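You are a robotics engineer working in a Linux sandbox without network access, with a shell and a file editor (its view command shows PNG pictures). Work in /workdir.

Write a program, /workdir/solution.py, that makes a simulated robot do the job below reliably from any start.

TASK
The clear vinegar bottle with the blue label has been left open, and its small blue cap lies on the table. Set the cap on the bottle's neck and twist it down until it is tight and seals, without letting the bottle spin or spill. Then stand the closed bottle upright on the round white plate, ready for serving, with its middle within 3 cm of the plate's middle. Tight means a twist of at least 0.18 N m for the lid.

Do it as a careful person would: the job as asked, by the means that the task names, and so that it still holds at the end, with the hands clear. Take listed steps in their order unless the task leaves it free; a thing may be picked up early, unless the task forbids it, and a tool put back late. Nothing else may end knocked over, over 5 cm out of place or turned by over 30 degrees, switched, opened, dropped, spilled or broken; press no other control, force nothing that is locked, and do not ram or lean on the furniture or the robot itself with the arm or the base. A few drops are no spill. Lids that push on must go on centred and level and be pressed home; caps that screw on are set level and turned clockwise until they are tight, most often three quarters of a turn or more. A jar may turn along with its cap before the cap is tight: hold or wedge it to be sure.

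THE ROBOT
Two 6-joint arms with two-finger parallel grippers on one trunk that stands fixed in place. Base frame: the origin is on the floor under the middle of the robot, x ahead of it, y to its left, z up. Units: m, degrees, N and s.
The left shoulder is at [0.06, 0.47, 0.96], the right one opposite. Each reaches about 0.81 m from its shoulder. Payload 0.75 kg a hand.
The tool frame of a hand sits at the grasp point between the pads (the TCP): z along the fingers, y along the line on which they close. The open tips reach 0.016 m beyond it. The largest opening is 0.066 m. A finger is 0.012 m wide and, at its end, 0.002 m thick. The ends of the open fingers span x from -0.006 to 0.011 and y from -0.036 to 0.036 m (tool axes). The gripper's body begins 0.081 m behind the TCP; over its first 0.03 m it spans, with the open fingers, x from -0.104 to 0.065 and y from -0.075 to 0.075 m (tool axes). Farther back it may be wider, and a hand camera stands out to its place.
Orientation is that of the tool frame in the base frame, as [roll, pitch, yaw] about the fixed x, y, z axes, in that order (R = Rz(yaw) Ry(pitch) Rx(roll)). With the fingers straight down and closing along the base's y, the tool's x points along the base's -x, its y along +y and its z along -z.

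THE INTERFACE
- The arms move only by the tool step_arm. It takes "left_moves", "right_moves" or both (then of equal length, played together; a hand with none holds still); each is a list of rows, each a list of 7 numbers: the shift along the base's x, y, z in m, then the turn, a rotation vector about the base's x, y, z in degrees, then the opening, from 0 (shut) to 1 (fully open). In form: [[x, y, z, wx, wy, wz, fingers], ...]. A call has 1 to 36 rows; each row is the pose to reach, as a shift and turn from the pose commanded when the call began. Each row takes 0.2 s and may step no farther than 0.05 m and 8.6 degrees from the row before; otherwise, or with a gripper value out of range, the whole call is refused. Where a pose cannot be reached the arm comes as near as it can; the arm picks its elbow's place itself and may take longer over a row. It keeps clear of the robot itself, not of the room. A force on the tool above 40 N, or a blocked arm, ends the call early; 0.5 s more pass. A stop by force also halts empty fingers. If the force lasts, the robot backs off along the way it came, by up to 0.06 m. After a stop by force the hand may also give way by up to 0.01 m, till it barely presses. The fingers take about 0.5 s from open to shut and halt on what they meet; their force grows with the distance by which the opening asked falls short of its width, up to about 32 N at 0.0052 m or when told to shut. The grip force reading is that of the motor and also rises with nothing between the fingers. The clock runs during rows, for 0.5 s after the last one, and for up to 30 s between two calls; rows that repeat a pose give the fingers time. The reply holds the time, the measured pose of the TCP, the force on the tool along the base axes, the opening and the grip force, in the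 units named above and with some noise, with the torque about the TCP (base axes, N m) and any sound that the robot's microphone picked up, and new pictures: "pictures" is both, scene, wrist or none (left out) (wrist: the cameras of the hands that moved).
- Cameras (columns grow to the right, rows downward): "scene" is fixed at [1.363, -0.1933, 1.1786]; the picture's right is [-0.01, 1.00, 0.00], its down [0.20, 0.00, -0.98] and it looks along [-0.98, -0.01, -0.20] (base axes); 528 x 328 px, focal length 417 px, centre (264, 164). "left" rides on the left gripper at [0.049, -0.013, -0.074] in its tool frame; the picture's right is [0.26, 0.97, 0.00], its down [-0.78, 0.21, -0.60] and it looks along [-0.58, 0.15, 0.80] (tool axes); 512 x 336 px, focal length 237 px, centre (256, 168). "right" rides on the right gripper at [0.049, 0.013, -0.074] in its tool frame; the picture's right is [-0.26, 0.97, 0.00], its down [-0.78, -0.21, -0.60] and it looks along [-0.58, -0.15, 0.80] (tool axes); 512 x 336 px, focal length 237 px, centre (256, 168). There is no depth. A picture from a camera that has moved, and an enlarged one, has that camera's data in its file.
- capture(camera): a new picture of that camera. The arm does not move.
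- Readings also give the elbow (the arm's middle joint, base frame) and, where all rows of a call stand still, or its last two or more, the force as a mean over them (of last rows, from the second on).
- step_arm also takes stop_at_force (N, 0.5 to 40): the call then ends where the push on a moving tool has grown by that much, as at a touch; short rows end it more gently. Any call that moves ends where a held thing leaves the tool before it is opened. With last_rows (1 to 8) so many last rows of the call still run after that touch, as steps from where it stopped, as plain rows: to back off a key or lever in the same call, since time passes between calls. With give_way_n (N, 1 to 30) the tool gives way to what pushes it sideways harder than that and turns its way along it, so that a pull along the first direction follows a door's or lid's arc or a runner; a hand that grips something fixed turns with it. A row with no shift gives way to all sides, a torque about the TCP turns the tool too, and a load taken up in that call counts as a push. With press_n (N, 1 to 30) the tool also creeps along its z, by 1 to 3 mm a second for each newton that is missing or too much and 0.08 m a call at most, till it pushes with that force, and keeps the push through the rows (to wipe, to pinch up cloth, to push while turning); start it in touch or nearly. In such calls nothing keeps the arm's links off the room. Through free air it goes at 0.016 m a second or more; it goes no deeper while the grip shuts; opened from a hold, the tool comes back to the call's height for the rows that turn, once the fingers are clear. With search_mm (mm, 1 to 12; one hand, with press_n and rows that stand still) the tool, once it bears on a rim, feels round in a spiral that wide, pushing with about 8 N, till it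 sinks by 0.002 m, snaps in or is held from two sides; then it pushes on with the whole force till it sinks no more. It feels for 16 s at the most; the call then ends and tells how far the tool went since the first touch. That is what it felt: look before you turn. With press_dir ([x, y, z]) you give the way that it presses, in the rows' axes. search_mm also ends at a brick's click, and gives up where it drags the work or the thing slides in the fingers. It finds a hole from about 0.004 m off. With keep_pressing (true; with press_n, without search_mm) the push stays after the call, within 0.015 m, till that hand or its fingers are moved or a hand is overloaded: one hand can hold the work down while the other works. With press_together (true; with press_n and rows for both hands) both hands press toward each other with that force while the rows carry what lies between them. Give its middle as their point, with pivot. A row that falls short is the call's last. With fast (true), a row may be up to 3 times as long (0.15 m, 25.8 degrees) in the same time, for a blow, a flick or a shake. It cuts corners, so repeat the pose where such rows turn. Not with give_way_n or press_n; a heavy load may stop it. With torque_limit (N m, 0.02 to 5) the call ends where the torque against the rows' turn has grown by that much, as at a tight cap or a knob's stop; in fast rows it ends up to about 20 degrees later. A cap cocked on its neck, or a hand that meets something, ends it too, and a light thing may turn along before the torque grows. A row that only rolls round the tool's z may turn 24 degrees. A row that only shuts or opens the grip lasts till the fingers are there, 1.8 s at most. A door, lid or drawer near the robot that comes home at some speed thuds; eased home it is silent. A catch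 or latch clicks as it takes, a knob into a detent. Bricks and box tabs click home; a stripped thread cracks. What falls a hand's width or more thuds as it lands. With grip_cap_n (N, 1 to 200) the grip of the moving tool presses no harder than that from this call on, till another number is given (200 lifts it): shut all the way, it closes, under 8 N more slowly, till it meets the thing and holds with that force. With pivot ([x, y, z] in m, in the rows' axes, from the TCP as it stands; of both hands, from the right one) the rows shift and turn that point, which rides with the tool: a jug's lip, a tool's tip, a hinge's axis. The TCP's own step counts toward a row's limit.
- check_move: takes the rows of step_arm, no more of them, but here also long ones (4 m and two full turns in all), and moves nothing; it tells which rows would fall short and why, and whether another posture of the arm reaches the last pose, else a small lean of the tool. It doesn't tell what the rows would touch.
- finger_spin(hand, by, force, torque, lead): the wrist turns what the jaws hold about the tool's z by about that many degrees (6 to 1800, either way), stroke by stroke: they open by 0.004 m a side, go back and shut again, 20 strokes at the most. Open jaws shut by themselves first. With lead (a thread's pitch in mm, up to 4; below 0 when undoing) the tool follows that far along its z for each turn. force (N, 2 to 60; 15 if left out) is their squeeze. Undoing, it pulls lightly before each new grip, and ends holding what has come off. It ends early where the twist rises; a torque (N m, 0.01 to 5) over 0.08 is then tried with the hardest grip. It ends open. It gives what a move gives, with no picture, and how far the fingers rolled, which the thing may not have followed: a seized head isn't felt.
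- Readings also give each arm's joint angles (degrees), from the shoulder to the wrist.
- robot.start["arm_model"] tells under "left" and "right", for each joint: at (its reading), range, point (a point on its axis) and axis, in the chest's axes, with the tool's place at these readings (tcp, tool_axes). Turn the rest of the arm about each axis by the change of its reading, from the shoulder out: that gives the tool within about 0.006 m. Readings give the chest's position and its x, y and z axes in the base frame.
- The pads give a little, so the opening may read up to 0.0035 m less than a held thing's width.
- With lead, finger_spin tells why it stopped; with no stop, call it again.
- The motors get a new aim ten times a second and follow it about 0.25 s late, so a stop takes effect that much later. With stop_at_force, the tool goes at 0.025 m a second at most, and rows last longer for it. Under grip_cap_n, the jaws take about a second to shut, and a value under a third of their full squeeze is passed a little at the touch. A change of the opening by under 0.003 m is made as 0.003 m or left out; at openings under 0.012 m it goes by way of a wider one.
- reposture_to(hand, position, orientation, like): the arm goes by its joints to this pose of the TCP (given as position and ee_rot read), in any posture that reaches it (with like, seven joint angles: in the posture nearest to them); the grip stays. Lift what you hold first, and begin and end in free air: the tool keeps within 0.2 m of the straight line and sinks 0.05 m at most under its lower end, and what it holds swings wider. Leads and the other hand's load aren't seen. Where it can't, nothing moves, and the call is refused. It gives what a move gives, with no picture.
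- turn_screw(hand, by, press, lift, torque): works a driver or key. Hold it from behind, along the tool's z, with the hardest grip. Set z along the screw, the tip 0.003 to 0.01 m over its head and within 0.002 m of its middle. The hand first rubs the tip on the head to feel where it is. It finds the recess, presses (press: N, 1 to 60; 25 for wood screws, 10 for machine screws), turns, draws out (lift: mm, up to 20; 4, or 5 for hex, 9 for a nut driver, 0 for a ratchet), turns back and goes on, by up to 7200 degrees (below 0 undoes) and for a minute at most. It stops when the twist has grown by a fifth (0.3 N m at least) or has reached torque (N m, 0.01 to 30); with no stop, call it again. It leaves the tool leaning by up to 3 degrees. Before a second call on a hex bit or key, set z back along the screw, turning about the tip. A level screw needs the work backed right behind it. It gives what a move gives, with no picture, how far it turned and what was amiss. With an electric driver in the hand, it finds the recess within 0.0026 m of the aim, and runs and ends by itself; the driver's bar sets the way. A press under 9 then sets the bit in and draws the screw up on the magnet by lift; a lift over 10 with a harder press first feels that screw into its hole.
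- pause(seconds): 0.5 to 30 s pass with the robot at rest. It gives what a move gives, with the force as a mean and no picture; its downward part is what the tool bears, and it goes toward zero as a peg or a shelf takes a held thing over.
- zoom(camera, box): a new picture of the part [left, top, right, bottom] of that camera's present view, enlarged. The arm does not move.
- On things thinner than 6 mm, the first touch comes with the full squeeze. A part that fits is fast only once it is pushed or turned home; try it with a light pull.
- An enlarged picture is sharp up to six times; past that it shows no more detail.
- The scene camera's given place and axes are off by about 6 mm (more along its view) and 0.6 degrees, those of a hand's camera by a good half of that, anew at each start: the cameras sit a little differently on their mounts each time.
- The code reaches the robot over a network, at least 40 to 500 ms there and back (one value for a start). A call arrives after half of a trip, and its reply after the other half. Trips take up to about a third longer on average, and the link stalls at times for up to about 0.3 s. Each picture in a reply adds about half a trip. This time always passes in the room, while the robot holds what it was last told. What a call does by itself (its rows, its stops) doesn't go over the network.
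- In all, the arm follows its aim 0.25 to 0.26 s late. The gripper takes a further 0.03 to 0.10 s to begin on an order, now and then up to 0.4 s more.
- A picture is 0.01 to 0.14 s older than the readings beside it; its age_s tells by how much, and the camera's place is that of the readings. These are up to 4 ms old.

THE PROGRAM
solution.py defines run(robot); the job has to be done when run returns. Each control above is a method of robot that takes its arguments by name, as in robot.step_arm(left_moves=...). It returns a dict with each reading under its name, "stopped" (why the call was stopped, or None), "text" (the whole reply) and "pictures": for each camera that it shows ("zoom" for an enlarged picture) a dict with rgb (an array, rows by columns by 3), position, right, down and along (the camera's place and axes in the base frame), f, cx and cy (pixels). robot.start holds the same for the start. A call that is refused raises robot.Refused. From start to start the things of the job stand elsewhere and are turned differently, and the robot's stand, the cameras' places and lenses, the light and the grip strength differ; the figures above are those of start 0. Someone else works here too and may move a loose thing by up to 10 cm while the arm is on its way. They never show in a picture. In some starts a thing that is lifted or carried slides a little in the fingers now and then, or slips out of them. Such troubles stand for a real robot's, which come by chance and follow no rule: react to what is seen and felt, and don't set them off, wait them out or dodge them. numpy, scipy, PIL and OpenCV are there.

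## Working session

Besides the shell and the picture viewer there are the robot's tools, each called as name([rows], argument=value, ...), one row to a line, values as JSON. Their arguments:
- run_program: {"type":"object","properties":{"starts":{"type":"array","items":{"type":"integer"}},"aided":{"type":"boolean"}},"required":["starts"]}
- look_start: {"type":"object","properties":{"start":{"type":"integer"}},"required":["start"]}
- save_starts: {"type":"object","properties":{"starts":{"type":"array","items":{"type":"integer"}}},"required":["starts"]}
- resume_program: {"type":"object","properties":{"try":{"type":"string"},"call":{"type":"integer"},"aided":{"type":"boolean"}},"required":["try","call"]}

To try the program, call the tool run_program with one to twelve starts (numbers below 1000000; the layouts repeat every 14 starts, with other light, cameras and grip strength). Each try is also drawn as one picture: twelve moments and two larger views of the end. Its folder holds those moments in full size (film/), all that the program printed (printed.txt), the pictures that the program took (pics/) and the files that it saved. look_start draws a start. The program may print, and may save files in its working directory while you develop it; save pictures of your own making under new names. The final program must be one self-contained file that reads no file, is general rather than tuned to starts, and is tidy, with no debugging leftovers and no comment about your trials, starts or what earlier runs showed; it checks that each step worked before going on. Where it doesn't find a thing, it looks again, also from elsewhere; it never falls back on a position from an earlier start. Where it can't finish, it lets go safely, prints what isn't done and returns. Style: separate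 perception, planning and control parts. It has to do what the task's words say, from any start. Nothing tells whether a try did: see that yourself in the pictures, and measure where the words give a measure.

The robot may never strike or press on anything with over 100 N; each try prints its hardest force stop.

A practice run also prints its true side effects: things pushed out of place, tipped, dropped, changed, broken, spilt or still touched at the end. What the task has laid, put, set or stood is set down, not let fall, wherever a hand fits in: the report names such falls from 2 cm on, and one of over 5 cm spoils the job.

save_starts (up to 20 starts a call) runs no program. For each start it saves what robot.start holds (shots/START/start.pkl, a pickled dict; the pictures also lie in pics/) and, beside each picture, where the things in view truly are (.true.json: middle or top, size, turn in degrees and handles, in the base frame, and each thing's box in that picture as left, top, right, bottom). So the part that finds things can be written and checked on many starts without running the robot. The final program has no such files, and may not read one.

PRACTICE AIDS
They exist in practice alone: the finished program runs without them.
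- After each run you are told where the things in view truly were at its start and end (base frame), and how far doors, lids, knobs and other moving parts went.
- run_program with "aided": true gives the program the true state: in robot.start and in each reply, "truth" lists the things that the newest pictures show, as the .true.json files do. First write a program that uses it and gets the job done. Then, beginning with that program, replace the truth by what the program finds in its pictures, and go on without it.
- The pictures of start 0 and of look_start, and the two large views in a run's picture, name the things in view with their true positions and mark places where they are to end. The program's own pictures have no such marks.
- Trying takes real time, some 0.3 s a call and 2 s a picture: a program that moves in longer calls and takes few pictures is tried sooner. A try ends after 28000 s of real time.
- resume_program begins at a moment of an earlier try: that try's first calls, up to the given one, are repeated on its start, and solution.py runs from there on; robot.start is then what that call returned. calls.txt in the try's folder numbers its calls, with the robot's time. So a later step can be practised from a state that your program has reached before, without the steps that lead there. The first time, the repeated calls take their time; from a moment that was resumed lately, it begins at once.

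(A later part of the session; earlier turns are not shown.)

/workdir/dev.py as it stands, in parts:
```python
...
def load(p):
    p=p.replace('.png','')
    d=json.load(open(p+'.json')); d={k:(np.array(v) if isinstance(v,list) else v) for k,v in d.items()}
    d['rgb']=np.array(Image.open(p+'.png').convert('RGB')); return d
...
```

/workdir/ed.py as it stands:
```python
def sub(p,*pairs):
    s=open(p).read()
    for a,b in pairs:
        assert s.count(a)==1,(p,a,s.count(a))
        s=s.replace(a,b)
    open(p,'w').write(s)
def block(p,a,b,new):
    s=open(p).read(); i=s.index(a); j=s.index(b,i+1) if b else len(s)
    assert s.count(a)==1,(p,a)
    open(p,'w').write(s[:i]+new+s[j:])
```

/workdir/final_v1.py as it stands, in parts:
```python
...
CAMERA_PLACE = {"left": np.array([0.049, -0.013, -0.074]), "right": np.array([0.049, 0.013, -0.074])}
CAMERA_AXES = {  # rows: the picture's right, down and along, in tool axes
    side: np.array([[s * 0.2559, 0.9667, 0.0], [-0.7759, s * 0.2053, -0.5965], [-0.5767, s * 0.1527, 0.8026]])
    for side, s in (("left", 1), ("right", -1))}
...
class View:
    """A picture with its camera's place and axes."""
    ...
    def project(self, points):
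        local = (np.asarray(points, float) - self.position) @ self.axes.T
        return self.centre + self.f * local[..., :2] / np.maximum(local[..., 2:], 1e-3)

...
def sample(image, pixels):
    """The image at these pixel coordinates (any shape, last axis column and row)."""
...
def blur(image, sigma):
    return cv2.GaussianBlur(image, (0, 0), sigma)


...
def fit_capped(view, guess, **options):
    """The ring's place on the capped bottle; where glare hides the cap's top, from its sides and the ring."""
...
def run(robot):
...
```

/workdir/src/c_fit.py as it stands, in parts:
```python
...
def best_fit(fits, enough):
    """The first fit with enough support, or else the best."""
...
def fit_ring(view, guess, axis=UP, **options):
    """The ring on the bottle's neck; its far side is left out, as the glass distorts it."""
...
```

View /workdir/view/ends.png

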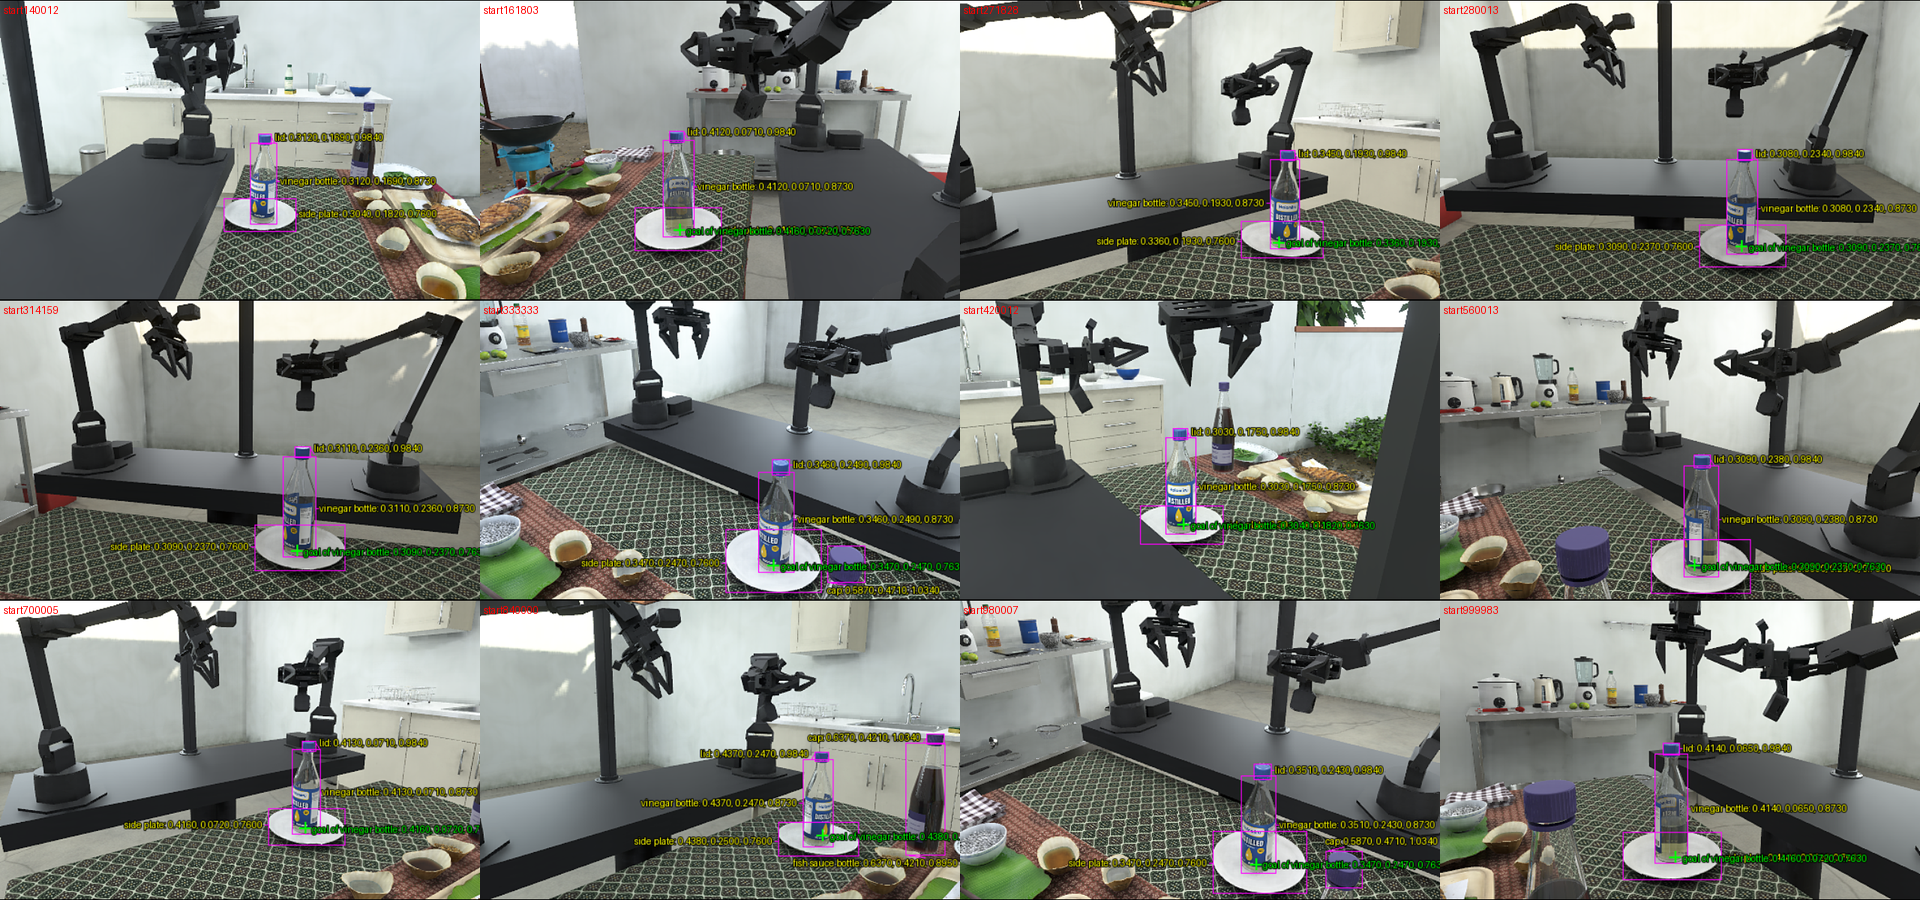

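```bash
cd /workdir && cat > slu.py <<'E'
import glob,json,sys,numpy as np
from PIL import Image
import final_v1 as S
from multiprocessing import Pool
def one(run):
    ev=[];prev={}
    for j in sorted(glob.glob(run+'/pics/*.json')):
        side=j.split('_')[-1][:-5]
        if side not in('left','right'): continue
        p=json.load(open(j)); p['rgb']=np.asarray(Image.open(j[:-4]+'png').convert('RGB'))
        v=S.View(p); R=v.axes.T@S.CAMERA_AXES[side]
        if R[2,0]<0.9: prev[side]=None; continue
        tool=lambda q: v.position+(np.array(q)-S.CAMERA_PLACE[side])@R.T
        g=S.blur(v.rgb.mean(2),1)
        pts=lambda y:[[0.003,s*(y+d),z] for s in(1,-1) for d,z in((0.003,0.0),(0.004,-0.004),(0.005,-0.008),(0.006,-0.012))]
        a,b=(S.sample(g,v.project(tool(pts(y)))) for y in(0.012,0.033))
        shut=a.max()<b.max() and np.ptp(a)<np.ptp(b)+10
        if not shut: prev[side]=None; continue
        fits=[f(v,tool(S.NECK_GRIP-[d,0,0]),search=0.009) for d in(0,0.011,0.022,0.033) for f in (S.fit_ring,)]
        fit=max(fits,key=lambda f:f.support)
        c=S.fit_capped(v,tool(S.NECK_GRIP-[0.003,0,0]),search=0.009)
        if c.support>0.55: fit=c
        if fit.support<0.4: continue
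        q=(fit.centre-v.position)@R+S.CAMERA_PLACE[side]
        if abs(q[1])>0.006 or abs(q[2]-0.003)>0.012: prev[side]=None; continue
        if prev.get(side) is not None and prev[side]-q[0]>0.004: ev.append(f"{side[0]}{(prev[side]-q[0])*1000:.0f}@{j.split('/')[-1][:3]}")
        prev[side]=q[0]
    return run[5:],ev
if __name__=='__main__':
    for r in Pool(2).imap(one,sorted(sum((glob.glob(f'runs/{p}*') for p in sys.argv[1:]),[]))): print(*r,flush=True)
E
OMP_NUM_THREADS=1 timeout 570 python3 slu.py 030_start69 030_start71 030_start73 030_start68 031 032
```

```text
030_start68 []
030_start69 ['l20@126', 'l11@157']
030_start71 []
030_start73 ['l28@122']
031_start11207 ['l10@248', 'l5@368', 'l6@414']
031_start12608 []
031_start1400 []
031_start14009 []
031_start15410 []
031_start16811 []
031_start2801 []
031_start4202 ['l7@081', 'l4@179']
031_start5603 ['l22@079', 'l5@226']
031_start7004 ['l7@227']
031_start8405 []
031_start9806 []
032_start140012 []
032_start161803 []
032_start271828 ['l27@047']
032_start280013 ['l4@238', 'l8@268']
032_start314159 []
032_start333333 []
032_start420012 ['l30@079']
032_start560013 []
032_start700005 []
032_start840000 []
032_start980007 []
032_start999983 []
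```

```bash
cd /workdir && python3 - <<'E'
from ed import *
sub('slu.py',("        if not shut: prev[side]=None; continue\n",""),
("prev[side]-q[0]>0.004","prev[side]>0.0115 and prev[side]-q[0]>0.0045"),
("fit=max(fits,key=lambda f:f.support)","fit=S.best_fit(fits,0.6)"),
("fits=[f(v,tool(S.NECK_GRIP-[d,0,0]),search=0.009) for d in(0,0.011,0.022,0.033) for f in (S.fit_ring,)]","fits=(S.fit_ring(v,tool(S.NECK_GRIP-[d,0,0]),search=0.009,hinges=np.eye(3)[:2]) for d in(0,0.011,0.022,0.033))"),
("search=0.009)\n        if c.support>0.55","search=0.009,hinges=np.eye(3)[:2])\n        if c.support>0.5"))
E
OMP_NUM_THREADS=1 timeout 575 python3 slu.py 030_start69 030_start71 030_start73 030_start68 030_start72 030_start64 031 032
```

```text
030_start64 ['l6@245']
030_start68 ['l5@203', 'l8@241', 'l5@247', 'l5@276', 'l5@321']
030_start69 ['l7@054', 'l7@068', 'l6@137']
030_start71 []
030_start72 []
030_start73 ['l25@083', 'l6@093', 'l22@104', 'l32@122', 'l28@143', 'l6@181', 'l9@264', 'l7@286', 'l5@311']
031_start11207 ['l6@263', 'l7@287', 'l6@348', 'l7@368', 'l7@414']
031_start12608 ['l5@147']
031_start1400 ['l6@157']
031_start14009 []
031_start15410 []
031_start16811 ['l9@060', 'l5@127', 'l29@135', 'l24@158', 'l5@202']
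031_start2801 []
031_start4202 ['l7@097']
031_start5603 ['l23@079', 'l5@114', 'l6@198', 'l6@221']
031_start7004 ['l9@150']
031_start8405 []
031_start9806 []
032_start140012 ['l22@076', 'l7@199']
032_start161803 []
032_start271828 ['l30@047', 'l29@067', 'l7@182', 'l5@260']
032_start280013 ['l5@238', 'l10@268']
032_start314159 ['l7@220', 'l6@246', 'l5@262', 'l5@300']
032_start333333 ['l19@134', 'l32@159', 'l29@179']
032_start420012 ['l20@079']
032_start560013 ['l5@131']
032_start700005 []
032_start840000 ['r32@046', 'r29@065']
032_start980007 ['l5@271']
032_start999983 []
```

```bash
cd /workdir && cmp solution.py runs/032_start999983/solution.py && cmp solution.py runs/031_start1400/solution.py && echo same; grep -n -E '^(import|from) ' solution.py; cat runs/03[12]_*/printed.txt | sort | uniq -c
```

```text
same
7:import cv2
8:import numpy as np
9:from scipy.spatial.transform import Rotation
     24 Done: the cap is tight and the bottle stands on the plate.
```

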